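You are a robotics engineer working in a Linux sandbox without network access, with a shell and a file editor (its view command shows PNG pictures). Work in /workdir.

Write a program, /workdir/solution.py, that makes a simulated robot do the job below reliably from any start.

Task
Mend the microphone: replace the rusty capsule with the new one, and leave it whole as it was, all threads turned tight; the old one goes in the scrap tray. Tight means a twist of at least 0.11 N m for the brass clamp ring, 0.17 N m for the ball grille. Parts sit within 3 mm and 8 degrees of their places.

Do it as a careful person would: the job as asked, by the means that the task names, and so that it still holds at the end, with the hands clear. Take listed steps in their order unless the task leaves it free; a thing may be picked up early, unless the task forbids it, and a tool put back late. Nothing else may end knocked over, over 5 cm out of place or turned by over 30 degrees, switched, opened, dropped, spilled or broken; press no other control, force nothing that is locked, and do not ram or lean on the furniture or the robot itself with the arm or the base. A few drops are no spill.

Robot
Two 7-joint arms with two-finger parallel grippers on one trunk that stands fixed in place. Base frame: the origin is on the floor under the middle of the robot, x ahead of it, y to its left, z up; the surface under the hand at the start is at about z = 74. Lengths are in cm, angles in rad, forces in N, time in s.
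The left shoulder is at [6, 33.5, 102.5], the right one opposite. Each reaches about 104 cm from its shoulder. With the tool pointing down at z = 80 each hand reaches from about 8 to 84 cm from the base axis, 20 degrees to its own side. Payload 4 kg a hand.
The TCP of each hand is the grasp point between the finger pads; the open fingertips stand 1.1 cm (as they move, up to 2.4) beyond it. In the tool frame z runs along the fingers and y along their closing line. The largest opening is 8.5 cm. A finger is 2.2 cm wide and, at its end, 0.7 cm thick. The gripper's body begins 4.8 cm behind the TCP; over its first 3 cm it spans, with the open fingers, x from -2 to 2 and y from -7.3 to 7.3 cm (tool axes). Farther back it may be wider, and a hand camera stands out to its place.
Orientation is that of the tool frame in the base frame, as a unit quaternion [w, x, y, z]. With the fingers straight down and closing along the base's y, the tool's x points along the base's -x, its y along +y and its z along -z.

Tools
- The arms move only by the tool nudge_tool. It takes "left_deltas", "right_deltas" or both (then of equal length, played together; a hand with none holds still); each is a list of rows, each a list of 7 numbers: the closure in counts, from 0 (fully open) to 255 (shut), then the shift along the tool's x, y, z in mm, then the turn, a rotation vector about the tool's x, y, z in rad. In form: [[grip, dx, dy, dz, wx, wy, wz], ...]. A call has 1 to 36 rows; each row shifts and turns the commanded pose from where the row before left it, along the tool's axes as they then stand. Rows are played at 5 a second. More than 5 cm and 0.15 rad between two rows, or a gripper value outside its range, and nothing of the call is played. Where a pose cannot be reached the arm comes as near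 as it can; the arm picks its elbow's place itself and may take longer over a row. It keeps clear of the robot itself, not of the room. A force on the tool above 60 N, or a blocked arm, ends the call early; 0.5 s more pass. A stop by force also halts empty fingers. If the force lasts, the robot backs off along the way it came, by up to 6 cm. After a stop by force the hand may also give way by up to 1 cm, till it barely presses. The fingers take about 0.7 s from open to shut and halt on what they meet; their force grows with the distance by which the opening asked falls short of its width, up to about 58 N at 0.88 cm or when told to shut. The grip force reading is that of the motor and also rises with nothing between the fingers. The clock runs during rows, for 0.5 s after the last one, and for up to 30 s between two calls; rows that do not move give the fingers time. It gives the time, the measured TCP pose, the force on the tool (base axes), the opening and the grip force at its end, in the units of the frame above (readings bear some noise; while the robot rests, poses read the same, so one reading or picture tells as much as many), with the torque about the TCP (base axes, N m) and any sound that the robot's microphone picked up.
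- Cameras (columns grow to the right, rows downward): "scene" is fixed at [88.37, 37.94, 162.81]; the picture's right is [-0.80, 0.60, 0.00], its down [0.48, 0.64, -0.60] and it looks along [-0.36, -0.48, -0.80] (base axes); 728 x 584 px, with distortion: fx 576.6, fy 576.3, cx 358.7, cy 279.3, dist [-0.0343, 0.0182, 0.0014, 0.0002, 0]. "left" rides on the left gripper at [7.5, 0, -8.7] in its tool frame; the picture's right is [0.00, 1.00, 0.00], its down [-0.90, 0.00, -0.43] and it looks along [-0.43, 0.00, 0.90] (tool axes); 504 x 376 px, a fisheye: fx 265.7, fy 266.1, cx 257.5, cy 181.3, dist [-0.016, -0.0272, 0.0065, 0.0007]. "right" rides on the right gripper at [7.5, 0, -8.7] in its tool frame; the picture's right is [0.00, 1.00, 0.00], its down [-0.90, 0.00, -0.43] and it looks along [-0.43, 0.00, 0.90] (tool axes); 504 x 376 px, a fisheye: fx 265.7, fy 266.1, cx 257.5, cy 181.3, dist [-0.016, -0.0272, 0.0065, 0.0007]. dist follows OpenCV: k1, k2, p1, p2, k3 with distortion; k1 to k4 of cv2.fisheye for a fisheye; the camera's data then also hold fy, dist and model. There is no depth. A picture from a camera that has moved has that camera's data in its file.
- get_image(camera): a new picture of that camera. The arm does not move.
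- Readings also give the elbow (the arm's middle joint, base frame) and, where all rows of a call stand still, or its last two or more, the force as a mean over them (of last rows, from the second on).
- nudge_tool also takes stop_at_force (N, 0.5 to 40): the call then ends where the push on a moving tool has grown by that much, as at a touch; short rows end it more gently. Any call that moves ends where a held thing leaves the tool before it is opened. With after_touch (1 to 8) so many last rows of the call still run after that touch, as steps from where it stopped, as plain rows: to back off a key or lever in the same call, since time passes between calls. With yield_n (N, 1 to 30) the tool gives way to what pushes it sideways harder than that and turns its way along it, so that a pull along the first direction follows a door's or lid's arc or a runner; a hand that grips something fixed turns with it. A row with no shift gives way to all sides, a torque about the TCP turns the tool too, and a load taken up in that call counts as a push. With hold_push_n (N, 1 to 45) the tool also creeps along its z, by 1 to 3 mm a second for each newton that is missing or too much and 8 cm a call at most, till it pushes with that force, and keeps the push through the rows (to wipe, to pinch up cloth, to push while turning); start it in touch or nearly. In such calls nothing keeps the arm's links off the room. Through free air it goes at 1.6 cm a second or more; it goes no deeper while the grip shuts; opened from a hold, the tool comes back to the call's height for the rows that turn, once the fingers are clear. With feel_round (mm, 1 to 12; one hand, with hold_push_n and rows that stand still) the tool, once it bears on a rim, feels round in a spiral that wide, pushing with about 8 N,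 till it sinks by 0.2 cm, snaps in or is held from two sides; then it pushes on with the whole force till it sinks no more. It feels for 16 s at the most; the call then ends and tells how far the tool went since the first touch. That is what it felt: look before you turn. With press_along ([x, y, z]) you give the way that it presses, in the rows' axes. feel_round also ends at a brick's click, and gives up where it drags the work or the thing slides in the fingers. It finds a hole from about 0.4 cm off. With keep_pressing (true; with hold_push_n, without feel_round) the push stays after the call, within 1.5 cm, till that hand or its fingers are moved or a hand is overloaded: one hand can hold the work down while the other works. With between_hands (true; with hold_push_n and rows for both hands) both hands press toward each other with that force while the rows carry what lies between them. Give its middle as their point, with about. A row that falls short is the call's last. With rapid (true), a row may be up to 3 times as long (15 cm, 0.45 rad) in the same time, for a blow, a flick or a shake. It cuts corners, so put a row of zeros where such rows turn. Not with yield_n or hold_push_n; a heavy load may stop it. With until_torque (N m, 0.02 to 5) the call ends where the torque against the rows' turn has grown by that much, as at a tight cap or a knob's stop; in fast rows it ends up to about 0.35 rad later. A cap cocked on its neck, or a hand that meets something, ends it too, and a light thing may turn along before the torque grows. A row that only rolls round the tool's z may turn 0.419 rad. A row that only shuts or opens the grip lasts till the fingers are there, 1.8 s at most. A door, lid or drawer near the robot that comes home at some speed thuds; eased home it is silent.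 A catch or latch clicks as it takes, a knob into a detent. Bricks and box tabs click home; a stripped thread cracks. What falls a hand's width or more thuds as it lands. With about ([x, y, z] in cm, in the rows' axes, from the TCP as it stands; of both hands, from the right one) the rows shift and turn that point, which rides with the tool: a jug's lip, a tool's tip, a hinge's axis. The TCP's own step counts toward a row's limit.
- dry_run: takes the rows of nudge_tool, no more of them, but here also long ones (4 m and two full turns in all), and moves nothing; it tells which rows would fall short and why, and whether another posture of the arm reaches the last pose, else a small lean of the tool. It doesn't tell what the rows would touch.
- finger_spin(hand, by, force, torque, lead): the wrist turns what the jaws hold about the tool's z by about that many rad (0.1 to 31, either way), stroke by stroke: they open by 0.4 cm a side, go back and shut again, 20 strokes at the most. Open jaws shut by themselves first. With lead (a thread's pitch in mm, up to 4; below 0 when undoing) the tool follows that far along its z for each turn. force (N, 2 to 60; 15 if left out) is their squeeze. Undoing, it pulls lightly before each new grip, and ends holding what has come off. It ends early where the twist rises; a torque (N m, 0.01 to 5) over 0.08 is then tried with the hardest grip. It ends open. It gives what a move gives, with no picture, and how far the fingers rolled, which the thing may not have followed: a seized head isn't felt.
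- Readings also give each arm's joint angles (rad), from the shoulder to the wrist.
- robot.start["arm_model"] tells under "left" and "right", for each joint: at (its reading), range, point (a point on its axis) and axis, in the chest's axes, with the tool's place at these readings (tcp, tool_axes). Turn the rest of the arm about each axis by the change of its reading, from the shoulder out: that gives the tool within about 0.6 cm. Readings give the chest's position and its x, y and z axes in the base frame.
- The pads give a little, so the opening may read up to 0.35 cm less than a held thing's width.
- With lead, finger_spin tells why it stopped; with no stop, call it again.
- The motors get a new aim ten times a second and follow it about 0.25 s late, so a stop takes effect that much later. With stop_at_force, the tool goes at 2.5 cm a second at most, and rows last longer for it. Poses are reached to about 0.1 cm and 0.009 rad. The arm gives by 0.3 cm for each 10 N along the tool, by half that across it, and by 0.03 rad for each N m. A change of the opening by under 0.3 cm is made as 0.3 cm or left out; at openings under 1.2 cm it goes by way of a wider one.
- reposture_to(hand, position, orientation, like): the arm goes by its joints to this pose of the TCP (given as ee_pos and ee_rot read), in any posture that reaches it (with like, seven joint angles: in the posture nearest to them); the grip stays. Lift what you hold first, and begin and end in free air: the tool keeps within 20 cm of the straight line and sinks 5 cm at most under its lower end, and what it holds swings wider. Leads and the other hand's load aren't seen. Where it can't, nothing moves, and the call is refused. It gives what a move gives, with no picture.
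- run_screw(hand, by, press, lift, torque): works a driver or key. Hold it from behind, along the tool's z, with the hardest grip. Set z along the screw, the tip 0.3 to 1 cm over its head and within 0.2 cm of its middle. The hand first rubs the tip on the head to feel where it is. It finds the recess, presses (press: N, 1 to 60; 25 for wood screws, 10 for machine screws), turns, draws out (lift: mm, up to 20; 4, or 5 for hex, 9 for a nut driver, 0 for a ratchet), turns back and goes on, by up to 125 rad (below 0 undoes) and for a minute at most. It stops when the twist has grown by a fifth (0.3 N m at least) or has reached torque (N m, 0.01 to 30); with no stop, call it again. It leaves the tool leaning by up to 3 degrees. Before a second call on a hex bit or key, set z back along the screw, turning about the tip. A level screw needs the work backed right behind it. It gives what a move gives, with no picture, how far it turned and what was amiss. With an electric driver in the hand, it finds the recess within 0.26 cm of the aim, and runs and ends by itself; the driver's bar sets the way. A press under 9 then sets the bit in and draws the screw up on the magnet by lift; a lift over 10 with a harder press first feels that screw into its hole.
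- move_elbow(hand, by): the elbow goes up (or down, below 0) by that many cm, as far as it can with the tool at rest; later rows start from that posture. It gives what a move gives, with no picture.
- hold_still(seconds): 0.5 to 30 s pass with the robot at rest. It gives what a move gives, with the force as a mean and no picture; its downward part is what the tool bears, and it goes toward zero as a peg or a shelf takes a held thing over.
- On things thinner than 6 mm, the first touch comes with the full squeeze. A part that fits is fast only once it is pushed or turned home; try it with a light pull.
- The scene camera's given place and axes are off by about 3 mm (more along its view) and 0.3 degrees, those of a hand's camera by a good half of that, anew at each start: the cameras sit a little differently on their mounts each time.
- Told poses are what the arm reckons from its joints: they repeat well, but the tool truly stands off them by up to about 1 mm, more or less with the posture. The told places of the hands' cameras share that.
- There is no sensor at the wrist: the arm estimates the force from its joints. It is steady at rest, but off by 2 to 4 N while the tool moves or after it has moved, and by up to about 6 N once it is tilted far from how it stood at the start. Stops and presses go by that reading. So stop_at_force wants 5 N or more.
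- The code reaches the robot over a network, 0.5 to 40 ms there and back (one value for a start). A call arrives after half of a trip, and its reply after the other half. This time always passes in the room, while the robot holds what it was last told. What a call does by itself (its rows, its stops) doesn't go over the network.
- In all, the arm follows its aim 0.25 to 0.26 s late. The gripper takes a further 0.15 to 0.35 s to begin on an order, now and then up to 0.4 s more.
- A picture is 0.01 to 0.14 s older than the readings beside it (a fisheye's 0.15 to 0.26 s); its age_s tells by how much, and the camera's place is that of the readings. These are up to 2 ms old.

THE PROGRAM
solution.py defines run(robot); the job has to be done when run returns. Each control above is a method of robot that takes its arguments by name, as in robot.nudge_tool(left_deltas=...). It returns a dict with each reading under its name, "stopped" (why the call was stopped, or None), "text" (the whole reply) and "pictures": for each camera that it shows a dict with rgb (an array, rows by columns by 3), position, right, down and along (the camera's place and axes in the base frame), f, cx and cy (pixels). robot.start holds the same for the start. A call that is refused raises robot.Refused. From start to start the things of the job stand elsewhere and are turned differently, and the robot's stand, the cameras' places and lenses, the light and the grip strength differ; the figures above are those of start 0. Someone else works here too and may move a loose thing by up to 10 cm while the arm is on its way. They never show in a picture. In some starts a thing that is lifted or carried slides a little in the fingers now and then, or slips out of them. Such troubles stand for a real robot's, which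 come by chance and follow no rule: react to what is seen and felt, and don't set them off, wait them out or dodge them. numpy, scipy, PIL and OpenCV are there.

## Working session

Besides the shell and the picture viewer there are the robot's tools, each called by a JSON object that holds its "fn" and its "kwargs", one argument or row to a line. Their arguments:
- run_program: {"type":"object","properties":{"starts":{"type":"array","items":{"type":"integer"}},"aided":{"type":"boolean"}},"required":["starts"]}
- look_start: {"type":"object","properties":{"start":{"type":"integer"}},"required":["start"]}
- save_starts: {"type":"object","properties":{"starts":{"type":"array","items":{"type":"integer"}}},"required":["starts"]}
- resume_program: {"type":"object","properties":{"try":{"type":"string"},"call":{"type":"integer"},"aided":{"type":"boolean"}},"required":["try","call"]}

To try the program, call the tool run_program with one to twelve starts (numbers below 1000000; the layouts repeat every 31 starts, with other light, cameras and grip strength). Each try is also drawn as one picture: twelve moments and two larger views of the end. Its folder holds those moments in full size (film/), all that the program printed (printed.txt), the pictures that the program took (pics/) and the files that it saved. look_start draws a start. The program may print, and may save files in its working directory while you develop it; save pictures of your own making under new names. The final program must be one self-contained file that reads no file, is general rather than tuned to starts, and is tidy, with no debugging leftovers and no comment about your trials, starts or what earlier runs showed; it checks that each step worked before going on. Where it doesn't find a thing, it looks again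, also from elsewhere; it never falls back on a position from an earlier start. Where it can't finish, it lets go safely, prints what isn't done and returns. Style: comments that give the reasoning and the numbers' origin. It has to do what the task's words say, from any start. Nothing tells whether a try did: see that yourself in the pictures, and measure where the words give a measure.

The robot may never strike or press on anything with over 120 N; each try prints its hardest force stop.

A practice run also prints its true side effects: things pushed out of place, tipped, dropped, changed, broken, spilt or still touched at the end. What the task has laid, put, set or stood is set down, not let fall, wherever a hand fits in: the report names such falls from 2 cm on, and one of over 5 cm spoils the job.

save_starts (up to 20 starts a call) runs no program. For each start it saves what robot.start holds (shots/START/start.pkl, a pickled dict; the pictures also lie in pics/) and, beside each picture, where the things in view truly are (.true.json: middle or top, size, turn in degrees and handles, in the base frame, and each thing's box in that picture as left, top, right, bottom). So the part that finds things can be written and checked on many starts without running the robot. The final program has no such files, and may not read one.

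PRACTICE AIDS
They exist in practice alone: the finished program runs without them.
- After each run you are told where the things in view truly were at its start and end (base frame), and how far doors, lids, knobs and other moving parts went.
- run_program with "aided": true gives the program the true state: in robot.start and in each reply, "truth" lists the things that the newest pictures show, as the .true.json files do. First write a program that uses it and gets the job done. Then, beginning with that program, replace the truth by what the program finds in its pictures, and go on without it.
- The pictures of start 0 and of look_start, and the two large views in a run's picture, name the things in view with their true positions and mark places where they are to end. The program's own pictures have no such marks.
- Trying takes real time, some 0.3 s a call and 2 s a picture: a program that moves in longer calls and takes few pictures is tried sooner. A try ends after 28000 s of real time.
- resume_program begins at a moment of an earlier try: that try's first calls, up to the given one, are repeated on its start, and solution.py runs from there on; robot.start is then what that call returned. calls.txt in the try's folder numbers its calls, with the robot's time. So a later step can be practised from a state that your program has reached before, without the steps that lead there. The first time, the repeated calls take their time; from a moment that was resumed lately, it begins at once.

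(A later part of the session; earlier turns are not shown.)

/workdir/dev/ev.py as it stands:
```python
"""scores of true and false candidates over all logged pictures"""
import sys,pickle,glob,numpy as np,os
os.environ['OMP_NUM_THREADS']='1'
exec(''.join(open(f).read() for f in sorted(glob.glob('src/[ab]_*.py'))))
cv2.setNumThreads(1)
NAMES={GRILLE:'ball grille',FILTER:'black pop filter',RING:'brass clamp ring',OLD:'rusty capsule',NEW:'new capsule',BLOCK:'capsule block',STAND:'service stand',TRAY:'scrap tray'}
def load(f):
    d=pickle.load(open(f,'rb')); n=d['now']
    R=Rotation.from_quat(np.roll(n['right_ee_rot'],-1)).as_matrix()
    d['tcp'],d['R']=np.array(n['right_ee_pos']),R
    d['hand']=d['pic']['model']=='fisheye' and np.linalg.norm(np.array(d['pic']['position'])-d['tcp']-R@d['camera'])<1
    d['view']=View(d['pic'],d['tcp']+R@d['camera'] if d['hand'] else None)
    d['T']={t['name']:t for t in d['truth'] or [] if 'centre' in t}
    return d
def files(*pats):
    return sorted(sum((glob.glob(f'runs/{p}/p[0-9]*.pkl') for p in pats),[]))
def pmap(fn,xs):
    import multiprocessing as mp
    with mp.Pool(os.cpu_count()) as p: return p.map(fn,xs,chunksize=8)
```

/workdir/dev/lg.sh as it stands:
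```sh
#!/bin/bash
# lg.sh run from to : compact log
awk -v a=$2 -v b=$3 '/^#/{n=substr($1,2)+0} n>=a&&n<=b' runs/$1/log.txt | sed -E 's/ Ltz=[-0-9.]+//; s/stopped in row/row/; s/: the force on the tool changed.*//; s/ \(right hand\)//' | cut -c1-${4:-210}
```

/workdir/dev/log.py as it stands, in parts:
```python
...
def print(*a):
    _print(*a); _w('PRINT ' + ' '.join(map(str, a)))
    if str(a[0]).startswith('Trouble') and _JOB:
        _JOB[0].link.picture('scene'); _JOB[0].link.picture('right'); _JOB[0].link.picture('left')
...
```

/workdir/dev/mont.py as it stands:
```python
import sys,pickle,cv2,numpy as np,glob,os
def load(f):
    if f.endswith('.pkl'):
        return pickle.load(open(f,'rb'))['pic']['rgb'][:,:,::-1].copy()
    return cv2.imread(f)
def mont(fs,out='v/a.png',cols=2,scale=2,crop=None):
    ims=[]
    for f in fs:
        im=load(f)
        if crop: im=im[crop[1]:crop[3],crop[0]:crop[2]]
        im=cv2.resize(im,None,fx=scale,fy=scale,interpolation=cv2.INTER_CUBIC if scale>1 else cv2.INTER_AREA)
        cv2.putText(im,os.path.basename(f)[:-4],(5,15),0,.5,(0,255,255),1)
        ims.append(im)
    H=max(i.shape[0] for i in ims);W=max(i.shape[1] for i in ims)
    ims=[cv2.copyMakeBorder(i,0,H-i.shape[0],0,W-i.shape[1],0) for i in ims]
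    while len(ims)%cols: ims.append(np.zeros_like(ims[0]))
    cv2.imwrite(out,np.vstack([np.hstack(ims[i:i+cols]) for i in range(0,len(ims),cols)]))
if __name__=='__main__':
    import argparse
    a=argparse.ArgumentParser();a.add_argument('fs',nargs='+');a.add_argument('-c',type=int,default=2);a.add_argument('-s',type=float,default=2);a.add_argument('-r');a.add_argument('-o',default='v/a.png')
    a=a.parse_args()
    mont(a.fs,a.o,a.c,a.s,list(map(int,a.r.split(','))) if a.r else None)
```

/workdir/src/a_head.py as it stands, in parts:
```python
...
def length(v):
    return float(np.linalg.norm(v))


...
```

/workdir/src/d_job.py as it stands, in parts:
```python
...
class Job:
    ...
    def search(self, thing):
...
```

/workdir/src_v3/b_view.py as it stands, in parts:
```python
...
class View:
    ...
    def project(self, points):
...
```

```bash
cd /workdir; grep -l "let go at" runs/*/printed.txt | head -20; grep -h -E "let go|after release|toppled" runs/*/printed.txt | head -80; echo; grep -o -E "^#[0-9]+|G\[[^]]*\]y-?[0-9]+t[0-9]+" runs/042_start256/log.txt | paste -sd' ' | sed -E 's/(#[0-9]+ )+(#[0-9]+ G)/\2/g' | tr '#' '\n' | awk '$1>=208' | head -40
```

```text
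runs/029_start155/printed.txt
runs/029_start156/printed.txt
runs/029_start157/printed.txt
runs/029_start158/printed.txt
runs/029_start159/printed.txt
runs/029_start160/printed.txt
runs/029_start161/printed.txt
runs/029_start162/printed.txt
runs/029_start163/printed.txt
runs/029_start164/printed.txt
runs/029_start165/printed.txt
runs/029_start166/printed.txt
rusty capsule let go at 5.0: [-0.  -0.1 89.4] tilt 0
rusty capsule let go at 2.0: [-0.  -0.1 89.6] tilt 1
rusty capsule let go at 3.5: [-0.  -0.2 89.5] tilt 1
after release [-0.1 -0.  89.4] tilt 0
new capsule let go at 3.5: [-0.1 -0.2 76.7] tilt 0
new capsule let go at 2.0: [-0.1 -0.1 76.7] tilt 0
new capsule let go at 5.0: [-1.7  5.6 75.1] tilt 95
rusty capsule let go at 3.5: [-0.  -0.  89.6] tilt 0
rusty capsule let go at 5.0: [-0.  -0.1 89.6] tilt 0
rusty capsule let go at 2.0: [-0.  -0.2 89.6] tilt 0
after release [-0.1 -0.1 89.4] tilt 0
new capsule let go at 2.0: [-0.  -0.  76.7] tilt 0
new capsule let go at 5.0: [-0.2  0.  76.7] tilt 0
new capsule let go at 3.5: [ 0.1  0.1 76.7] tilt 0
toppled [ 61.9 -31.6  75.1] 95
rusty capsule let go at 5.0: [-0.  -0.  89.6] tilt 0
rusty capsule let go at 2.0: [-0.  -0.  89.5] tilt 0
rusty capsule let go at 3.5: [-0.  -0.  89.5] tilt 0
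after release [-0.1  0.1 89.4] tilt 0
new capsule let go at 5.0: [ -6.5 -24.3  75.1] tilt 95
rusty capsule let go at 5.0: [-0.  -0.  89.4] tilt 0
rusty capsule let go at 3.5: [-0.  -0.2 89.6] tilt 0
rusty capsule let go at 2.0: [-0.  -0.1 89.6] tilt 0
after release [-0.  -0.1 89.4] tilt 0
new capsule let go at 5.0: [-0.   0.  76.7] tilt 0
new capsule let go at 3.5: [-0.1  0.1 76.7] tilt 0
new capsule let go at 2.0: [ 0.5  1.4 75.1] tilt 95
rusty capsule let go at 5.0: [ 0.  -0.  89.4] tilt 0
rusty capsule let go at 2.0: [ 0.  -0.  89.4] tilt 0
rusty capsule let go at 3.5: [ 0.  -0.  89.6] tilt 0
after release [ 0.  -0.  89.4] tilt 0
new capsule let go at 2.0: [-0.1 -0.  76.7] tilt 0
new capsule let go at 3.5: [ 0.5 -0.1 76.7] tilt 0
new capsule let go at 5.0: [-0.  -0.3 76.7] tilt 0
toppled [ 51.9 -42.7  75.1] 95
rusty capsule let go at 2.0: [ 0.1 -0.1 89.4] tilt 0
rusty capsule let go at 3.5: [ 0.1 -0.1 89.4] tilt 0
rusty capsule let go at 5.0: [ 0.1 -0.1 89.6] tilt 1
after release [ 0.2  0.1 89.4] tilt 0
new capsule let go at 3.5: [ 0.  -0.1 76.7] tilt 0
new capsule let go at 2.0: [-13.    1.4  75.1] tilt 95
rusty capsule let go at 5.0: [-0.  -0.2 89.4] tilt 0
rusty capsule let go at 3.5: [-0.  -0.3 89.6] tilt 0
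rusty capsule let go at 2.0: [-0.  -0.3 89.6] tilt 0
after release [-0.  -0.2 89.4] tilt 0
new capsule let go at 2.0: [-0.  -0.1 76.7] tilt 0
new capsule let go at 3.5: [ 0.   0.1 76.7] tilt 0
new capsule let go at 5.0: [-0.  -0.1 76.7] tilt 0
toppled [ 65.8 -45.5  75.1] 95
rusty capsule let go at 5.0: [12.8  1.5 75.1] tilt 95
after release [12.8  1.5 75.1] tilt 95
new capsule let go at 3.5: [-9.5 22.6 75.1] tilt 95
rusty capsule let go at 3.5: [ 0.  -0.2 89.5] tilt 0
rusty capsule let go at 2.0: [ 0.  -0.1 89.5] tilt 0
rusty capsule let go at 5.0: [ 0.  -0.1 89.6] tilt 0
after release [-0.1 -0.1 89.4] tilt 0
new capsule let go at 2.0: [-0.1  0.  76.7] tilt 0
new capsule let go at 3.5: [-0.  -0.2 76.7] tilt 0
new capsule let go at 5.0: [  2.5 -13.9  75.8] tilt 0
rusty capsule let go at 3.5: [ 0.1 -0.1 89.5] tilt 0
rusty capsule let go at 5.0: [ 0.1 -0.1 89.6] tilt 0
rusty capsule let go at 2.0: [ 0.1 -0.1 89.4] tilt 0
after release [ 0.1  0.  89.4] tilt 0
new capsule let go at 3.5: [-0.1  0.  76.7] tilt 0
new capsule let go at 2.0: [-0.1 -0.1 76.7] tilt 0
new capsule let go at 5.0: [-0.   0.1 76.7] tilt 0
toppled [ 61.8 -58.7  75.1] 95
rusty capsule let go at 5.0: [ 0.3 -0.1 89.6] tilt 0
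rusty capsule let go at 3.5: [ 0.3  0.  89.6] tilt 0
rusty capsule let go at 2.0: [ 0.3 -0.1 89.6] tilt 0
after release [ 0.2 -0.1 89.4] tilt 0
new capsule let go at 2.0: [ 0.  -0.  76.7] tilt 0
new capsule let go at 3.5: [ 0.1 -0.1 76.7] tilt 0
new capsule let go at 5.0: [-0.1 -0.1 76.7] tilt 0
toppled [ 67.5 -34.5  75.1] 95
rusty capsule let go at 3.5: [-0.  -0.1 89.4] tilt 0
rusty capsule let go at 5.0: [-0.  -0.1 89.6] tilt 1
rusty capsule let go at 2.0: [-0.  -0.1 89.4] tilt 0
after release [-0.1 -0.  89.4] tilt 0
new capsule let go at 2.0: [-0.  -0.1 76.7] tilt 0

G[59.0,-4.0,89.7]y90t0 
210 G[53.1,-24.7,76.9]y26t0 
212 G[53.1,-24.7,76.9]y27t0 
213 G[53.1,-24.7,79.9]y27t0 
214 G[56.0,-32.6,76.7]y15t103 
215 G[55.5,-31.4,76.6]y23t79 
227 G[55.5,-31.6,76.6]y21t82 
228 G[54.3,-34.2,76.6]y11t104 
229 G[54.9,-34.5,76.6]y6t101 
230 G[55.0,-34.7,76.7]y-1t106 
253 G[55.0,-34.7,76.6]y-2t107 
254 G[55.0,-34.4,76.6]y3t104 
255 G[55.8,-35.5,76.6]y6t120 
256 G[55.7,-35.5,76.6]y6t120 
269 G[55.4,-35.1,76.8]y-5t130 
270 G[53.8,-43.0,76.7]y-151t116 
271 G[55.9,-45.0,76.7]y162t121 
272 G[56.0,-45.0,76.7]y162t121 
273 
274 
275 
276 
277 
278 
279 
280 
281 
282
```

```bash
cd /workdir; cat runs/034_start231/printed.txt; cat runs/042_start259/printed.txt; dev/lg.sh 042_start255 104 125 230; ls runs | sed 's/_.*//' | uniq -c | tail -22
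```

```text
Trouble: the clamp ring has left the fingers.
Trouble: the rusty capsule found no floor.
Trouble: the rusty capsule wasn't gripped.
Trouble: the rusty capsule wasn't gripped.
Trouble: the rusty capsule wasn't gripped.
Trouble: the rusty capsule wasn't gripped.
Trouble: the fingers met something at the clamp ring.
Trouble: the fingers met something at the clamp ring.
Trouble: the fingers met something at the clamp ring.
Trouble: the fingers met something at the clamp ring.
Trouble: the fingers met something at the clamp ring.
Not done: putting the rusty capsule in the tray, fitting the clamp ring, fitting the pop filter, fitting the ball grille, leaving the microphone in its stand.
real 2040 s, cpu 7 s
Trouble: the right arm stopped in row 2 (right hand): the held thing left the tool; the commanded pose is now the measured one.
The clamp ring is tight: 0.27 N m after 12.6 rad.
Trouble: the right arm stopped in row 2 (right hand): the held thing left the tool; the commanded pose is now the measured one.
Trouble: the right arm stopped in row 1 (right hand): the held thing left the tool; the commanded pose is now the measured one.
Trouble: the right arm stopped in row 2 (right hand): the held thing left the tool; the commanded pose is now the measured one.
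Trouble: the right arm stopped in row 2 (right hand): the held thing left the tool; the commanded pose is now the measured one.
The ball grille is tight: 0.29 N m after 15.8 rad.
The microphone is mended.
real 3039 s, cpu 7 s
#104 PIC right mount:capsule/fetch:capsule 
     fit fetch [ 59.94 -22.84  74.9 ] -> [ 59.9 -22.8  74.9] q=0.42
#105 t=240.6 (20) mount:capsule/fetch:capsule R p=[59.93,-22.8,78.77] j7=-0.10 f=[0.7,-0.3,0.8] tz=0.13 w=3.97 ff=0.0 Lz=83.31 Lfz=-1.7
#106 t=242.4 (10) mount:capsule/fetch:capsule R p=[59.93,-22.8,78.77] j7=-0.10 f=[0.8,-0.4,1.0] tz=0.13 w=1.91 ff=17.2 Lz=83.31 Lfz=-1.8 TRUTH N[59.9,-22.8,76.7]y110t0 B[59.9,-22.8,74.9]y110t0
#107 t=245.2 (15) mount:capsule/fetch:capsule R p=[59.86,-22.74,78.72] j7=-1.38 f=[0.9,-1.0,-0.5] tz=-0.08 w=3.19 ff=0.1 Lz=83.31 Lfz=-1.9
#108 t=246.3 (6) mount:capsule/fetch:capsule/grip:capsule R p=[59.85,-22.74,78.72] j7=-1.38 f=[1.4,-0.7,-1.0] tz=-0.06 w=1.91 ff=39.6 Lz=83.31 Lfz=-1.9 TRUTH N[59.9,-22.8,76.7]y109t0
#109 t=247.2 (5) mount:capsule/fetch:capsule R p=[59.88,-22.76,81.74] j7=-1.40 f=[1.7,-0.8,-1.1] tz=-0.17 w=1.91 ff=39.5 Lz=83.31 Lfz=-1.6 TRUTH N[59.9,-22.8,79.7]y109t0 B[59.9,-22.9,74.9]y110t0
#110 t=249.8 (15) mount:capsule/plug_in/lower_on:capsule/travel R p=[59.02,-8.89,98.34] j7=-1.75 f=[0.5,-0.7,0.5] tz=0.11 w=1.89 ff=40.2 Lz=83.31 Lfz=-1.9 TRUTH N[59.0,-9.0,94.6]y105t1
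#111 PIC right mount:capsule/plug_in/lower_on:capsule/sag:capsule 
     fit sag [59.02 -8.9  94.49] -> [59.23 -7.87 94.49] q=0.29
PRINT Trouble: the new capsule has slid in the fingers.
#112 PIC scene  
#113 PIC right  
#114 PIC left  
#115 t=253.2 (10) recover:capsule R p=[59.01,-8.92,98.36] j7=-1.75 f=[-0.1,-0.3,0.8] tz=0.1 w=1.89 ff=40.0 Lz=83.31 Lfz=-1.6
#116 t=256.2 (16) recover:capsule/park/travel R p=[56.04,-27.02,98.37] j7=-0.02 f=[1.8,-1.6,0.5] tz=-0.1 w=1.89 ff=39.7 Lz=83.31 Lfz=-1.8 TRUTH N[56.1,-27.0,94.6]y-165t1
#117 PIC right recover:capsule/park 
#118 t=258.3 (9) recover:capsule/park R p=[53.17,-47.93,98.31] j7=0.44 f=[1.5,0.8,0.2] tz=0.02 w=1.89 ff=39.2 Lz=83.31 Lfz=-1.2 TRUTH N[53.2,-47.9,94.6]y-165t1
#119 t=260.1 (9) recover:capsule/park/set_down:capsule R p=[53.29,-48.02,80.69] j7=0.50 f=[2.2,-0.6,0.2] tz=-0.06 w=1.89 ff=39.7 Lz=83.31 Lfz=-1.1 TRUTH N[53.3,-48.0,76.9]y-165t1
#120 t=261.7 (8) recover:capsule/park/set_down:capsule R p=[53.27,-48.02,79.54] j7=0.50 f=[1.6,0.1,0.5] tz=0.08 w=1.89 ff=39.6 Lz=83.31 Lfz=-1.7 STOP row 6
#121 t=262.8 (5) recover:capsule/park/set_down:capsule R p=[53.27,-48.03,79.54] j7=0.50 f=[1.6,0.0,0.2] tz=0.09 w=1.89 ff=39.9 Lz=83.31 Lfz=-1.8 STOP row 3
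PRINT Trouble: the new capsule found no floor.
#122 PIC scene  
#123 PIC right  
#124 PIC left  
#125 t=265.8 (9) recover:capsule R p=[53.27,-48.02,79.53] j7=0.50 f=[2.0,0.1,0.1] tz=0.08 w=1.89 ff=39.6 Lz=83.31 Lfz=-1.7
      1 021
      4 022
      4 023
      1 024
      8 025
      8 026
      8 027
     12 028
     12 029
     12 030
     12 031
      4 032
      1 033
     12 034
      1 035
      1 036
      1 037
     12 038
      1 039
      1 040
      1 041
     12 042
```

```bash
cd /workdir; grep -n "Trouble" runs/042_start259/log.txt; awk '/mount:filter/{f=1} f' runs/042_start259/log.txt | sed -E 's/ Ltz=[-0-9.]+//; s/stopped in row/row/; s/ \(right hand\)//' | cut -c1-230 | head -75
```

```text
177:PRINT Trouble: the right arm stopped in row 2 (right hand): the held thing left the tool; the commanded pose is now the measured one.
247:PRINT Trouble: the right arm stopped in row 2 (right hand): the held thing left the tool; the commanded pose is now the measured one.
267:PRINT Trouble: the right arm stopped in row 1 (right hand): the held thing left the tool; the commanded pose is now the measured one.
290:PRINT Trouble: the right arm stopped in row 2 (right hand): the held thing left the tool; the commanded pose is now the measured one.
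311:PRINT Trouble: the right arm stopped in row 2 (right hand): the held thing left the tool; the commanded pose is now the measured one.
#183 t=369.6 (9) mount:filter/fetch:filter/search/travel R p=[66.58,-27.89,95.58] j7=-0.18 f=[1.4,0.1,-0.9] tz=-0.05 w=8.51 ff=0.0 Lz=83.41 Lfz=-2.3
#184 PIC right mount:filter/fetch:filter/search H[59.0,-4.0,82.0]y90t0
     find pop filter [ 66.48 -27.84  74.  ] q=1.00
     find ball grille [ 66.3 -17.   74. ] q=0.62
#185 t=372.1 (8) mount:filter/fetch:filter/travel R p=[66.5,-27.82,81.15] j7=0.26 f=[-0.5,0.1,0.0] tz=-0.06 w=8.51 ff=0.0 Lz=83.4 Lfz=-2.3 TRUTH H[59.0,-4.0,82.0]y91t0
#186 PIC right mount:filter/fetch:filter 
     fit fetch [ 66.48 -27.84  74.  ] -> [ 66.48 -27.92  74.  ] q=1.00
#187 t=375.0 (11) mount:filter/fetch:filter R p=[66.46,-27.96,77.08] j7=0.25 f=[-0.3,1.3,0.9] tz=-0.03 w=5.21 ff=0.1 Lz=83.4 Lfz=-2.2
#188 t=376.2 (6) mount:filter/fetch:filter R p=[66.45,-27.93,77.1] j7=0.24 f=[-0.3,0.2,0.2] tz=-0.02 w=2.88 ff=2.4 Lz=83.4 Lfz=-2.2
#189 t=378.9 (12) mount:filter/fetch:filter R p=[66.41,-28.02,77.1] j7=-1.09 f=[-1.4,0.9,0.8] tz=-0.08 w=4.31 ff=0.0 Lz=83.4 Lfz=-2.3
#190 t=381.2 (13) mount:filter/fetch:filter/grip:filter R p=[66.47,-27.98,77.12] j7=-1.09 f=[-2.4,1.1,1.9] tz=-0.12 w=2.69 ff=20.0 Lz=83.4 Lfz=-2.3 TRUTH F[66.4,-27.9,75.4]y94t0
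#191 t=382.1 (5) mount:filter/fetch:filter R p=[66.41,-27.99,80.13] j7=-1.09 f=[-2.1,0.6,-0.8] tz=-0.29 w=2.72 ff=0.0 Lz=83.41 Lfz=-2.3 STOP row 2: the held thing left the tool; the commanded pose is now the measured one TRUTH F[6
PRINT Trouble: the right arm row 2: the held thing left the tool; the commanded pose is now the measured one.
#192 PIC scene  
#193 PIC right  
#194 PIC left  
#195 t=385.1 (7) recover:filter R p=[66.41,-28.0,80.13] j7=-1.09 f=[-1.0,0.6,-0.2] tz=-0.32 w=2.72 ff=0.0 Lz=83.4 Lfz=-2.3
#196 t=386.3 (5) recover:filter R p=[66.41,-28.0,80.13] j7=-1.09 f=[-1.0,0.7,-0.2] tz=-0.31 w=4.73 ff=0.1 Lz=83.4 Lfz=-2.2
#197 t=387.0 (3) recover:filter/press_handle L p=[58.98,-3.93,83.4] j7=2.66 f=[-2.5,-0.6,-2.3] tz=0.39 w=3.19 ff=51.0
#198 t=388.8 (6) recover:filter/travel R p=[66.38,-27.94,95.52] j7=-1.10 f=[-1.8,1.0,0.4] tz=-0.15 w=4.73 ff=0.0 Lz=83.4 Lfz=-2.2
#199 t=390.3 (5) mount:filter/fetch:filter/search/travel R p=[66.45,-27.96,95.46] j7=-0.14 f=[0.7,1.4,-1.8] tz=-0.21 w=8.51 ff=0.0 Lz=83.41 Lfz=-2.2
#200 PIC right mount:filter/fetch:filter/search 
     find pop filter [ 66.43 -27.92  74.  ] q=1.00
     find ball grille [ 66.26 -17.03  74.  ] q=0.61
#201 t=392.7 (7) mount:filter/fetch:filter/travel R p=[66.5,-27.89,81.04] j7=0.29 f=[-2.4,1.9,-0.1] tz=-0.12 w=8.51 ff=0.0 Lz=83.4 Lfz=-0.7
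#202 PIC right mount:filter/fetch:filter 
     fit fetch [ 66.43 -27.92  74.  ] -> [ 66.43 -28.    74.  ] q=1.00
#203 t=395.4 (10) mount:filter/fetch:filter R p=[66.37,-27.97,77.08] j7=0.29 f=[-1.1,1.4,-0.5] tz=-0.04 w=5.24 ff=0.1 Lz=83.4 Lfz=-0.6
#204 t=396.8 (6) mount:filter/fetch:filter R p=[66.37,-27.97,77.1] j7=0.29 f=[-1.1,1.4,-0.1] tz=-0.04 w=2.97 ff=0.9 Lz=83.4 Lfz=-0.7
#205 t=399.7 (10) mount:filter/fetch:filter R p=[66.38,-27.98,77.07] j7=-1.03 f=[-0.8,0.7,0.1] tz=-0.14 w=4.37 ff=0.1 Lz=83.41 Lfz=-0.7
#206 t=401.4 (7) mount:filter/fetch:filter/grip:filter R p=[66.37,-27.96,77.13] j7=-1.03 f=[0.3,1.3,0.3] tz=-0.1 w=2.69 ff=1.0 Lz=83.4 Lfz=-0.8 TRUTH F[66.4,-27.9,75.4]y94t0
#207 t=402.2 (4) mount:filter/fetch:filter R p=[66.45,-28.02,78.33] j7=-1.03 f=[-1.3,1.3,0.2] tz=-0.1 w=2.77 ff=2.6 Lz=83.41 Lfz=-0.9 STOP row 1: the held thing left the tool; the commanded pose is now the measured one TRUTH F[66.
PRINT Trouble: the right arm row 1: the held thing left the tool; the commanded pose is now the measured one.
#208 PIC scene  F[66.5,-28.0,76.6]y94t0
#209 PIC right  
#210 PIC left  F[66.4,-28.0,76.6]y94t0
#211 t=405.3 (8) recover:filter R p=[66.45,-28.03,78.32] j7=-1.03 f=[-1.9,1.0,-0.6] tz=-0.11 w=2.77 ff=2.6 Lz=83.4 Lfz=-1.0
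#212 t=408.6 (16) recover:filter/park/travel R p=[55.97,-22.07,97.61] j7=-0.24 f=[-0.5,-0.1,-1.0] tz=-0.18 w=2.77 ff=2.5 Lz=83.41 Lfz=-2.1 TRUTH F[56.0,-22.0,95.8]y154t0
#213 PIC right recover:filter/park 
#214 t=410.4 (6) recover:filter/park R p=[66.76,-28.05,97.52] j7=-0.10 f=[-0.5,0.8,-1.9] tz=-0.06 w=2.77 ff=2.6 Lz=83.41 Lfz=-2.0 TRUTH F[66.8,-28.0,95.8]y154t0
#215 t=412.1 (9) recover:filter/park/set_down:filter R p=[66.8,-28.05,79.89] j7=-0.11 f=[-0.4,0.1,0.8] tz=-0.12 w=2.77 ff=3.1 Lz=83.41 Lfz=-2.2 TRUTH F[66.8,-28.0,78.1]y154t0
#216 t=414.9 (12) recover:filter/park/set_down:filter R p=[66.79,-28.0,76.89] j7=-0.11 f=[0.6,1.1,-0.5] tz=-0.12 w=2.77 ff=3.1 Lz=83.41 Lfz=-2.2 STOP row 11: the force on the tool changed by as much as was asked; the commanded pos
#217 t=416.0 (4) recover:filter/park/set_down:filter R p=[66.72,-28.03,76.94] j7=-0.10 f=[0.7,0.5,-0.1] tz=-0.13 w=4.84 ff=0.1 Lz=83.4 Lfz=-2.1 TRUTH F[66.8,-27.9,75.4]y154t0
#218 t=418.5 (9) mount:filter/fetch:filter/search/travel R p=[66.8,-28.1,95.54] j7=-0.09 f=[-0.8,1.3,0.2] tz=-0.09 w=8.51 ff=0.0 Lz=83.4 Lfz=-2.1
#219 PIC right mount:filter/fetch:filter/search 
     find pop filter [ 66.83 -27.85  74.  ] q=1.00
     find ball grille [ 66.25 -17.04  74.  ] q=0.62
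#220 t=421.0 (9) mount:filter/fetch:filter/travel R p=[66.86,-27.86,81.15] j7=0.36 f=[-1.0,-1.2,0.0] tz=-0.15 w=8.51 ff=0.1 Lz=83.41 Lfz=-1.8
#221 PIC right mount:filter/fetch:filter 
     fit fetch [ 66.83 -27.85  74.  ] -> [ 66.83 -27.91  74.  ] q=1.00
#222 t=423.9 (11) mount:filter/fetch:filter R p=[66.73,-27.92,77.04] j7=0.36 f=[-0.8,0.8,3.3] tz=0.03 w=5.24 ff=0.0 Lz=83.41 Lfz=-1.6
#223 t=425.1 (6) mount:filter/fetch:filter R p=[66.73,-27.92,77.18] j7=0.36 f=[-0.6,1.0,3.2] tz=-0.02 w=2.97 ff=1.0 Lz=83.4 Lfz=-1.7 TRUTH F[66.7,-27.9,75.4]y154t0
#224 t=427.8 (14) mount:filter/fetch:filter R p=[66.78,-27.88,77.13] j7=-0.97 f=[-0.9,-1.8,1.4] tz=-0.1 w=4.37 ff=0.0 Lz=83.41 Lfz=-1.3 TRUTH F[66.8,-27.9,75.4]y154t0
#225 t=428.9 (6) mount:filter/fetch:filter/grip:filter R p=[66.78,-27.87,77.14] j7=-0.96 f=[-0.7,-1.5,1.6] tz=-0.06 w=2.63 ff=11.8 Lz=83.4 Lfz=-1.2
#226 t=429.8 (5) mount:filter/fetch:filter R p=[66.81,-27.9,80.19] j7=-0.97 f=[-1.3,0.6,-1.3] tz=-0.08 w=2.72 ff=0.2 Lz=83.41 Lfz=-1.2 STOP row 2: the held thing left the tool; the commanded pose is now the measured one TRUTH F[66
PRINT Trouble: the right arm row 2: the held thing left the tool; the commanded pose is now the measured one.
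#227 PIC scene  
#228 PIC right  
#229 PIC left  
#230 t=432.8 (10) recover:filter R p=[66.81,-27.91,80.14] j7=-0.97 f=[-1.1,0.6,-1.4] tz=-0.09 w=2.72 ff=0.0 Lz=83.4 Lfz=-1.3
#231 t=434.0 (5) recover:filter R p=[66.81,-27.91,80.14] j7=-0.97 f=[-1.1,0.6,-1.4] tz=-0.09 w=4.73 ff=0.0 Lz=83.4 Lfz=-1.1
#232 t=434.7 (3) recover:filter/press_handle L p=[58.98,-3.93,83.4] j7=2.66 f=[-2.6,-1.3,-1.2] tz=0.48 w=3.19 ff=50.9
#233 t=436.5 (8) recover:filter/travel R p=[66.78,-27.86,95.49] j7=-1.02 f=[-1.8,0.0,2.0] tz=-0.16 w=4.73 ff=0.1 Lz=83.4 Lfz=-0.5
#234 t=438.0 (7) mount:filter/fetch:filter/search/travel R p=[66.8,-27.91,95.53] j7=-0.06 f=[0.2,0.7,-0.8] tz=-0.11 w=8.51 ff=0.1 Lz=83.4 Lfz=-0.5
#235 PIC right mount:filter/fetch:filter/search 
     find pop filter [ 66.84 -27.82  74.  ] q=1.00
     find ball grille [ 66.3  -17.04  74.  ] q=0.62
#236 t=440.4 (10) mount:filter/fetch:filter/travel R p=[66.82,-27.77,81.11] j7=0.41 f=[-0.3,-0.9,0.8] tz=-0.11 w=8.51 ff=0.0 Lz=83.41 Lfz=-0.4
#237 PIC right mount:filter/fetch:filter 
     fit fetch [ 66.84 -27.82  74.  ] -> [ 66.78 -27.92  74.  ] q=1.00
#238 t=443.4 (12) mount:filter/fetch:filter R p=[66.72,-27.9,77.14] j7=0.41 f=[-0.9,-0.5,0.4] tz=0.01 w=5.24 ff=0.0 Lz=83.4 Lfz=-0.5
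#239 t=444.7 (7) mount:filter/fetch:filter R p=[66.72,-27.9,77.16] j7=0.41 f=[-0.9,-0.6,0.8] tz=-0.02 w=2.97 ff=0.9 Lz=83.4 Lfz=-0.4
#240 t=447.4 (15) mount:filter/fetch:filter R p=[66.81,-27.9,77.19] j7=-0.93 f=[-1.5,0.7,-1.6] tz=-0.18 w=4.37 ff=0.1 Lz=83.41 Lfz=-0.5
#241 t=448.9 (8) mount:filter/fetch:filter/grip:filter R p=[66.84,-27.89,77.22] j7=-0.93 f=[-1.7,0.9,0.7] tz=-0.2 w=2.13 ff=18.3 Lz=83.41 Lfz=-0.5 TRUTH F[66.8,-27.8,75.4]y153t0
#242 t=449.7 (5) mount:filter/fetch:filter/grip:filter R p=[66.81,-27.9,77.2] j7=-0.93 f=[-1.1,0.9,-2.2] tz=-0.06 w=2.41 ff=14.0 Lz=83.4 Lfz=-0.4 TRUTH F[66.8,-27.8,75.5]y153t0
```

```bash
cd /workdir; cat > dev/lying_list.py <<'EOF'
exec(open('dev/ev.py').read())
import json
def one(f):
    d=pickle.load(open(f,'rb')); out=[]
    for t in d['truth'] or []:
        if 'centre' in t and t['tilt']>40 and t['name'] in ('ball grille','black pop filter','brass clamp ring','rusty capsule','new capsule') and t['centre'][2]<78:
            out.append((f,t['name'],t['centre'],t['yaw'],t['tilt'],d['pic']['model'],np.round(d['pic']['position'],0).tolist()))
    return out
r=sum(pmap(one,files('029*','03[1-9]*','04*')),[])
pickle.dump(r,open('v/lying.pk','wb'))
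from collections import Counter
print(Counter((x[0].split('/')[1],x[1]) for x in r))
d=pickle.load(open(r[0][0],'rb')); print([t for t in d['truth'] if t['name']==r[0][1]])
EOF
python3 dev/lying_list.py
```

```text
Counter({('034_start231', 'rusty capsule'): 53, ('034_start214', 'rusty capsule'): 25, ('038_start233', 'brass clamp ring'): 25, ('042_start256', 'ball grille'): 23, ('034_start235', 'rusty capsule'): 21, ('031_start219', 'rusty capsule'): 20, ('034_start220', 'rusty capsule'): 20, ('034_start241', 'rusty capsule'): 20, ('042_start250', 'rusty capsule'): 19, ('034_start221', 'rusty capsule'): 14, ('034_start239', 'rusty capsule'): 13, ('034_start232', 'rusty capsule'): 11, ('042_start260', 'rusty capsule'): 11, ('029_start162', 'rusty capsule'): 10, ('031_start218', 'rusty capsule'): 10, ('034_start230', 'rusty capsule'): 10, ('034_start207', 'rusty capsule'): 9, ('034_start237', 'rusty capsule'): 8, ('038_start231', 'rusty capsule'): 8, ('038_start235', 'rusty capsule'): 8, ('038_start238', 'rusty capsule'): 8, ('031_start207', 'rusty capsule'): 7, ('034_start236', 'rusty capsule'): 7, ('029_start156', 'new capsule'): 4, ('029_start158', 'new capsule'): 4, ('029_start161', 'new capsule'): 4, ('029_start165', 'new capsule'): 4, ('029_start166', 'new capsule'): 4, ('029_start155', 'new capsule'): 3, ('029_start157', 'new capsule'): 3, ('029_start159', 'new capsule'): 3, ('029_start160', 'new capsule'): 3, ('029_start162', 'new capsule'): 3, ('029_start164', 'new capsule'): 3, ('039_start233', 'brass clamp ring'): 2, ('040_start233', 'brass clamp ring'): 2, ('041_start233', 'brass clamp ring'): 2, ('042_start255', 'new capsule'): 1})
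[{'name': 'new capsule', 'centre': [54.3, -13.5, 75.1], 'size': [2.4, 2.4, 3.6], 'yaw': 120.0, 'tilt': 95, 'foot_top_z': [73.3, 77.0]}]
```

```bash
cd /workdir; cat > dev/filt.py <<'EOF'
import re,sys,glob
for f in sorted(sum((glob.glob('runs/'+a+'/log.txt') for a in sys.argv[1:]),[])):
    out=[]
    for l in open(f):
        if not l.startswith('#') or ' R p=' not in l: continue
        w=l.split()[3]
        if 'filter' not in w: continue
        m=re.search(r' w=([\d.]+) ff=([\d.]+)',l)
        if float(m[1])>3.3:
            if out and out[-1]!='|': out.append('|')
            continue
        tag='g' if w.endswith('grip:filter') else 'f' if w.endswith('fetch:filter') else 's' if 'sinks' in w or 'set_down' in w else 't'
        x=f"{tag}{m[1]}/{m[2]}"+('!LOST' if 'left the tool' in l else '')
        if tag in 'gf' or 'LOST' in x or (out and out[-1][0] in 'gf'): out.append(x)
    print(f[5:17],' '.join(out))
EOF
python3 dev/filt.py '031*' '034*' '038*' '042*'
```

```text
031_start207 g3.17/24.4 t3.17/24.2 | f2.59/2.9 | g2.75/1.3 f2.75/1.8 t2.75/2.1 |
031_start209 g3.2/35.3 t3.2/36.2 | f2.55/3.6 | g2.69/2.6 f2.72/2.4 t2.72/2.6 |
031_start212 g3.16/25.6 t3.16/24.7 | f2.61/3.5 | g2.77/2.5 f2.77/1.6 t2.77/1.8 |
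031_start213 g3.16/26.9 t3.16/27.2 | f2.6/3.1 | g2.6/3.1 f2.6/3.0 t2.6/3.0 |
031_start214 g3.15/21.7 t3.15/21.6 | f2.73/2.0 | g2.73/3.0 f2.73/3.2 t2.73/3.2 |
031_start215 g3.15/22.2 t3.15/22.0 | f2.72/2.4 | g2.75/2.3 f2.75/2.2 t2.75/2.8 | g3.15/23.8 t3.15/24.0 | g3.15/22.3 t3.15/21.9 | f2.72/3.4 | g2.75/1.9 f2.75/2.5 t2.75/2.1 |
031_start216 g3.19/23.3 t3.19/23.0 | f2.72/3.0 | g2.75/2.9 f2.79/2.4 t2.79/2.6 |
031_start217 g3.17/24.5 t3.17/24.9 | f2.76/0.6 | g2.64/4.7 f2.64/4.1 t2.64/4.4 |
031_start218 g3.17/24.5 t3.17/24.4 | f2.75/1.7!LOST | g2.72/2.4 f2.72/2.0 t2.72/2.6 |
031_start219 g3.16/18.7 t3.16/19.4 | f2.8/1.8 | g2.65/2.2 f2.65/2.5 t2.65/2.9 |
031_start220 g3.2/23.2 t3.2/23.0 | f2.65/3.5 | g2.69/3.4 f2.65/3.0 t2.65/2.8 |
031_start221 g3.16/27.0 t3.16/26.9 | g2.58/4.3 f2.58/3.8 t2.58/4.0 t2.58/3.5!LOST | g2.72/3.5!LOST f2.72/3.8 t2.72/2.8 |
034_start207 g3.17/15.3 t3.17/15.7 | f2.8/1.8 | g2.85/1.7 f2.85/1.8 t2.85/1.6 s2.8/3.3!LOST |
034_start214 g3.15/14.1 t3.15/14.8 | f2.73/2.5 | g2.85/1.6!LOST f2.79/2.1 t2.79/2.1 |
034_start220 g3.16/11.8 t3.16/11.7 | f2.65/3.5 | g2.86/1.5 f2.86/0.9 | f2.65/3.6 | g2.72/2.7 f2.72/2.4 t2.72/2.5 |
034_start221 g3.16/19.6 t3.16/19.9 | f2.75/1.7!LOST | g2.79/2.7 f2.79/2.3 t2.79/2.1 |
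034_start230 g3.19/18.3 t3.19/18.4 | f2.73/3.3 | g2.75/3.0 f2.75/3.0 t2.75/2.6 |
034_start231 g3.16/16.9 t3.16/16.8 |
034_start232 g3.2/18.0 t3.2/18.4 | f2.75/2.3!LOST | g2.24/21.3 g2.59/3.8 f2.59/3.2 t2.59/3.2 |
034_start235 g3.17/10.4 t3.17/9.6 | g3.17/10.0 t3.17/10.7 | g3.17/10.1 t3.17/10.6 | g3.17/10.2 t3.17/9.7 | f2.43/22.3 | g2.82/7.6 f3.2/1.4!LOST t2.82/0.1 | f2.59/4.6 | g2.91/2.6 f2.88/1.8 t2.88/1.6 |
034_start236 g3.16/20.1 t3.16/20.0 | f2.8/9.4!LOST | g2.76/2.0 f2.72/2.3 t2.76/2.7 |
034_start237 g3.16/23.2 t3.16/23.7 | f2.76/1.6 | g2.8/1.5 f2.8/1.6 t2.8/1.5 s3.04/8.9!LOST |
034_start239 g3.17/15.5 t3.17/16.2 | f2.75/2.6 | g2.49/0.2 g2.55/3.5 f2.55/3.8 t2.55/4.1 |
034_start241 g3.16/16.0 t3.16/15.9 | f2.64/3.6 | g2.81/2.7 f2.81/1.9 t2.81/2.2 |
038_start214 g3.15/35.8 t3.15/35.8 | f3.0/1.5 | g2.73/3.3 f2.73/2.6 t2.73/2.6 |
038_start220 g3.16/29.6 t3.16/29.7 | f2.99/0.0!LOST | g2.79/2.8 f2.79/1.7 t2.79/1.6 |
038_start231 g3.16/28.4 t3.16/28.4 | f2.94/0.1 | g3.07/0.1!LOST g2.57/4.2 f2.57/4.0 t2.57/3.9 |
038_start233 g3.17/32.9 t3.17/33.1 |
038_start234 g3.18/51.6 t3.18/51.2 | f2.97/1.0 | g2.59/18.0 g2.45/7.5 f2.45/8.0 t2.45/7.9 |
038_start235 g3.17/21.7 t3.17/21.7 | f2.75/17.1 | g2.85/3.1 f2.85/2.3 t2.85/2.3 |
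038_start238 g3.16/36.3 t3.16/35.5 | f2.95/1.2 | g2.8/3.0!LOST f2.8/1.9 t2.8/1.8 |
038_start240 g3.16/39.9 t3.16/39.9 | f2.96/0.6 | g2.84/1.4!LOST f2.84/1.5 t2.84/1.4 |
038_start242 g3.16/25.3 t3.16/25.8 | f2.99/0.9 | g2.81/1.9!LOST f2.81/2.3 t2.81/2.3 |
038_start243 g3.15/40.5 t3.15/41.1 | f2.89/2.5 | g2.85/2.0 f2.85/2.5 t2.85/2.3 |
038_start244 g3.19/40.0 t3.19/40.0 | f2.88/1.0 | g2.68/2.6 f2.71/3.1 t2.71/2.4 |
038_start245 g3.16/32.8 t3.16/32.4 | f2.8/3.1 | g2.76/1.9 f2.76/1.6 t2.76/1.8 s3.12/17.2!LOST |
042_start250 g3.16/37.1 t3.16/37.5 | f2.96/1.4 | g2.69/3.1 f2.69/3.3 t2.69/3.6 |
042_start251 g3.17/40.2 t3.17/39.8 | f2.96/0.6 | g2.6/3.4 f2.6/3.4 t2.6/3.6 |
042_start252 g3.16/36.6 t3.16/36.8 | f2.96/0.9 | g2.64/4.2 f2.64/3.6 t2.64/3.4 |
042_start253 g3.15/50.3 t3.15/50.6 | f2.83/1.8 | g2.68/2.9 f2.64/3.4 t2.64/3.2 s3.04/15.8!LOST |
042_start254 g3.17/31.7 t3.17/31.4 | f2.97/1.0 | g2.67/6.6 f2.64/3.6 t2.64/3.3 |
042_start255 g3.15/23.6 t3.15/24.2 |
042_start256 g3.15/43.3 t3.15/43.7 | f2.89/0.8 | g2.62/3.9 f2.62/3.2 t2.62/4.5!LOST | f2.85/2.6 | g2.81/2.8 f2.81/1.9 t2.81/2.1 |
042_start257 g3.16/33.3 t3.16/32.9 | f2.84/1.2 | g2.75/2.1!LOST f2.75/2.1 t2.75/1.7 |
042_start258 g3.15/30.6 t3.15/30.6 | f2.85/2.0 | g2.81/1.6 f2.81/2.7 t2.81/2.3 |
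042_start259 g3.16/38.9 t3.16/39.5 | f2.88/2.4 | g2.69/20.0 f2.72/0.0!LOST t2.72/0.0 | f2.97/0.9 | g2.69/1.0 f2.77/2.6!LOST t2.77/2.6 | f2.97/1.0 | g2.63/11.8 f2.72/0.2!LOST t2.72/0.0 | f2.97/0.9 | g2.13/18.3 g2.41/14.0 f3.19/1.4!LOST t2.49/0.0 | f3.0/1.5 | g2.77/2.6 f2.77/2.3 t2.77/2.6 |
042_start260 g3.15/43.2 t3.15/42.7 | f2.6/26.3 | g2.65/3.3 f2.65/3.6 t2.65/3.7 |
042_start261 g3.16/29.6 t3.16/29.5 | f3.0/1.4 | g2.65/4.7 f2.85/2.0 t2.85/2.4 |
```

```bash
cd /workdir/runs/042_start259; python3 ../../dev/mont.py p202.pkl p193.pkl p209.pkl p213.pkl p228.pkl p210.pkl -c 3 -s 1.3 -o ../../v/a.png
```

```text
(no output)
```

View /workdir/v/a.png

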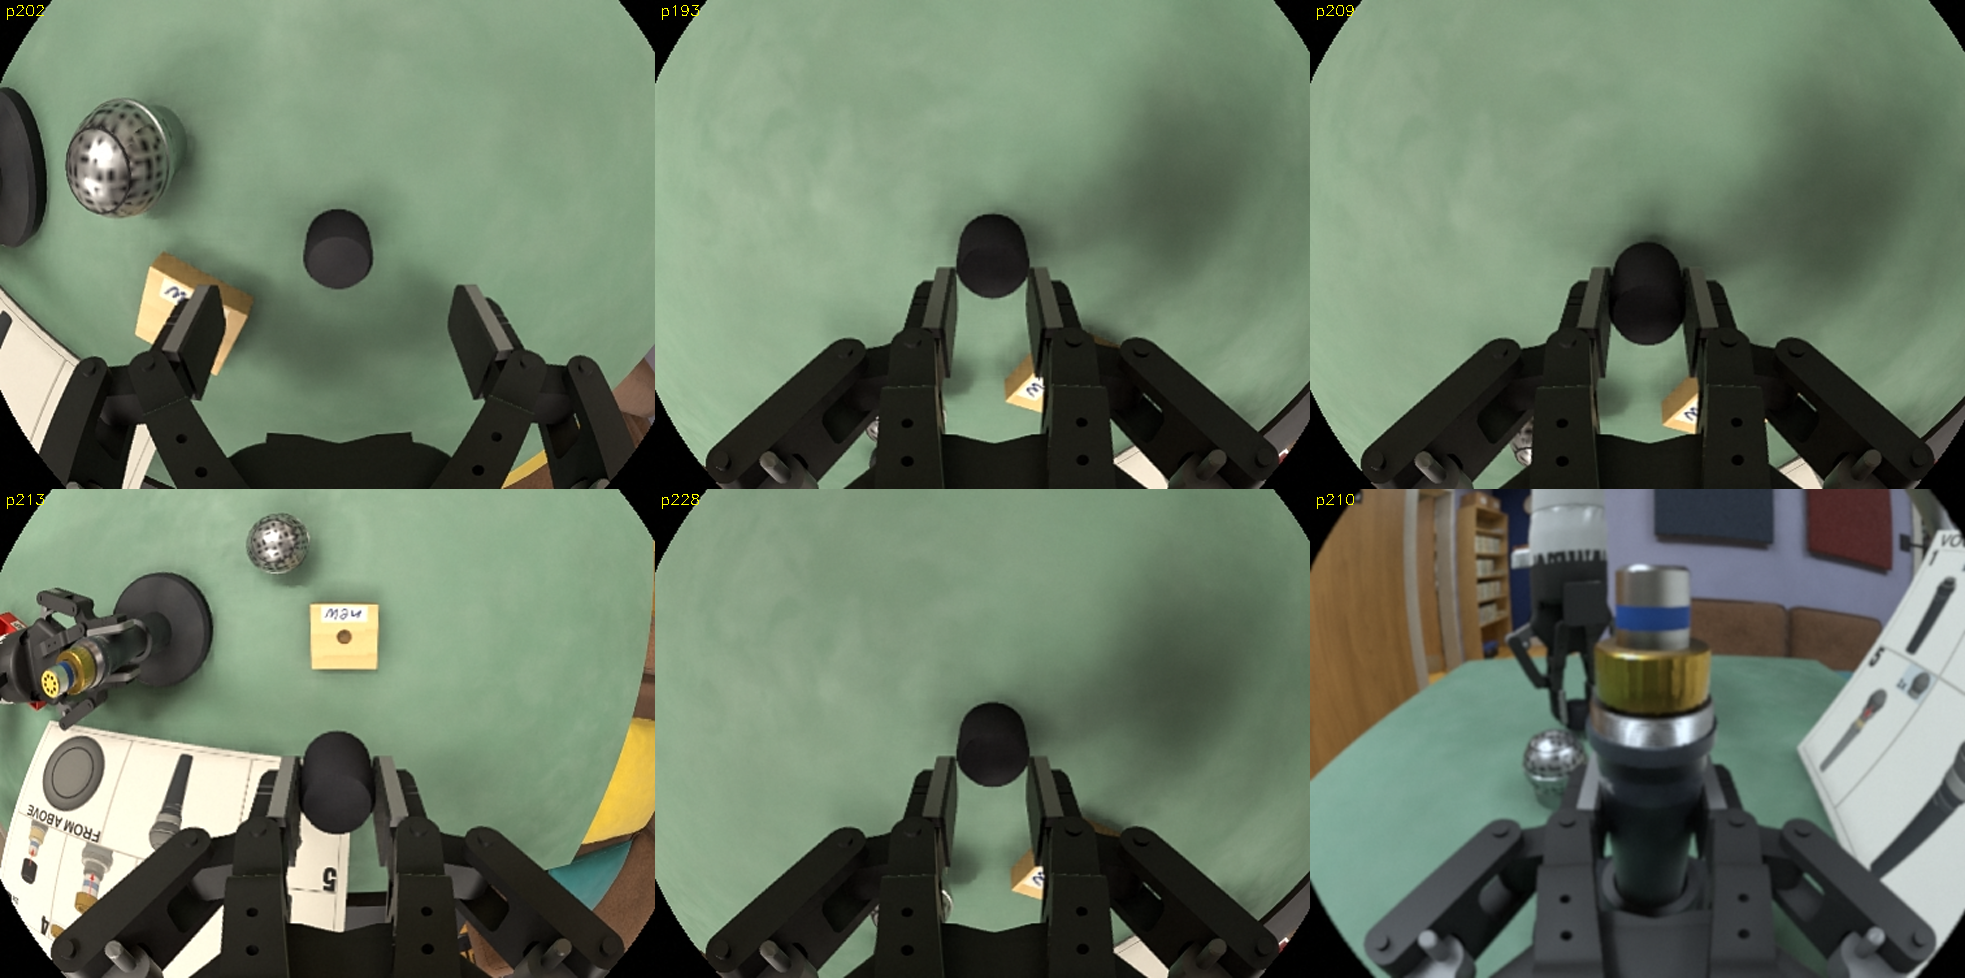

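```bash
cd /workdir; cat > dev/crops.py <<'EOF'
exec(open('dev/ev.py').read())
r=pickle.load(open('v/lying.pk','rb'))
sel=[x for x in r if x[0].split('/')[1].startswith(('029','042_start255')) and x[5]=='fisheye']
ims=[]
for x in sel:
    d=load(x[0]); p=d['view'].project(np.array(x[2],float)); s=d['pic']['f']/length(np.array(x[2])-d['view'].eye)
    if not (0<p[0]<504 and 0<p[1]<376): continue
    h=int(4*s); im=cv2.copyMakeBorder(d['pic']['rgb'][:,:,::-1],h,h,h,h,0)[int(p[1]):int(p[1])+2*h,int(p[0]):int(p[0])+2*h]
    im=cv2.resize(im,(200,200),interpolation=cv2.INTER_CUBIC); cv2.putText(im,x[0][14:17]+x[0][-8:-4]+f' {s:.0f}',(3,12),0,.45,(0,255,255),1); ims.append(im)
while len(ims)%8: ims.append(0*ims[0])
cv2.imwrite('v/a.png',np.vstack([np.hstack(ims[i:i+8]) for i in range(0,len(ims),8)]))
EOF
python3 dev/crops.py
```

```text
(no output)
```

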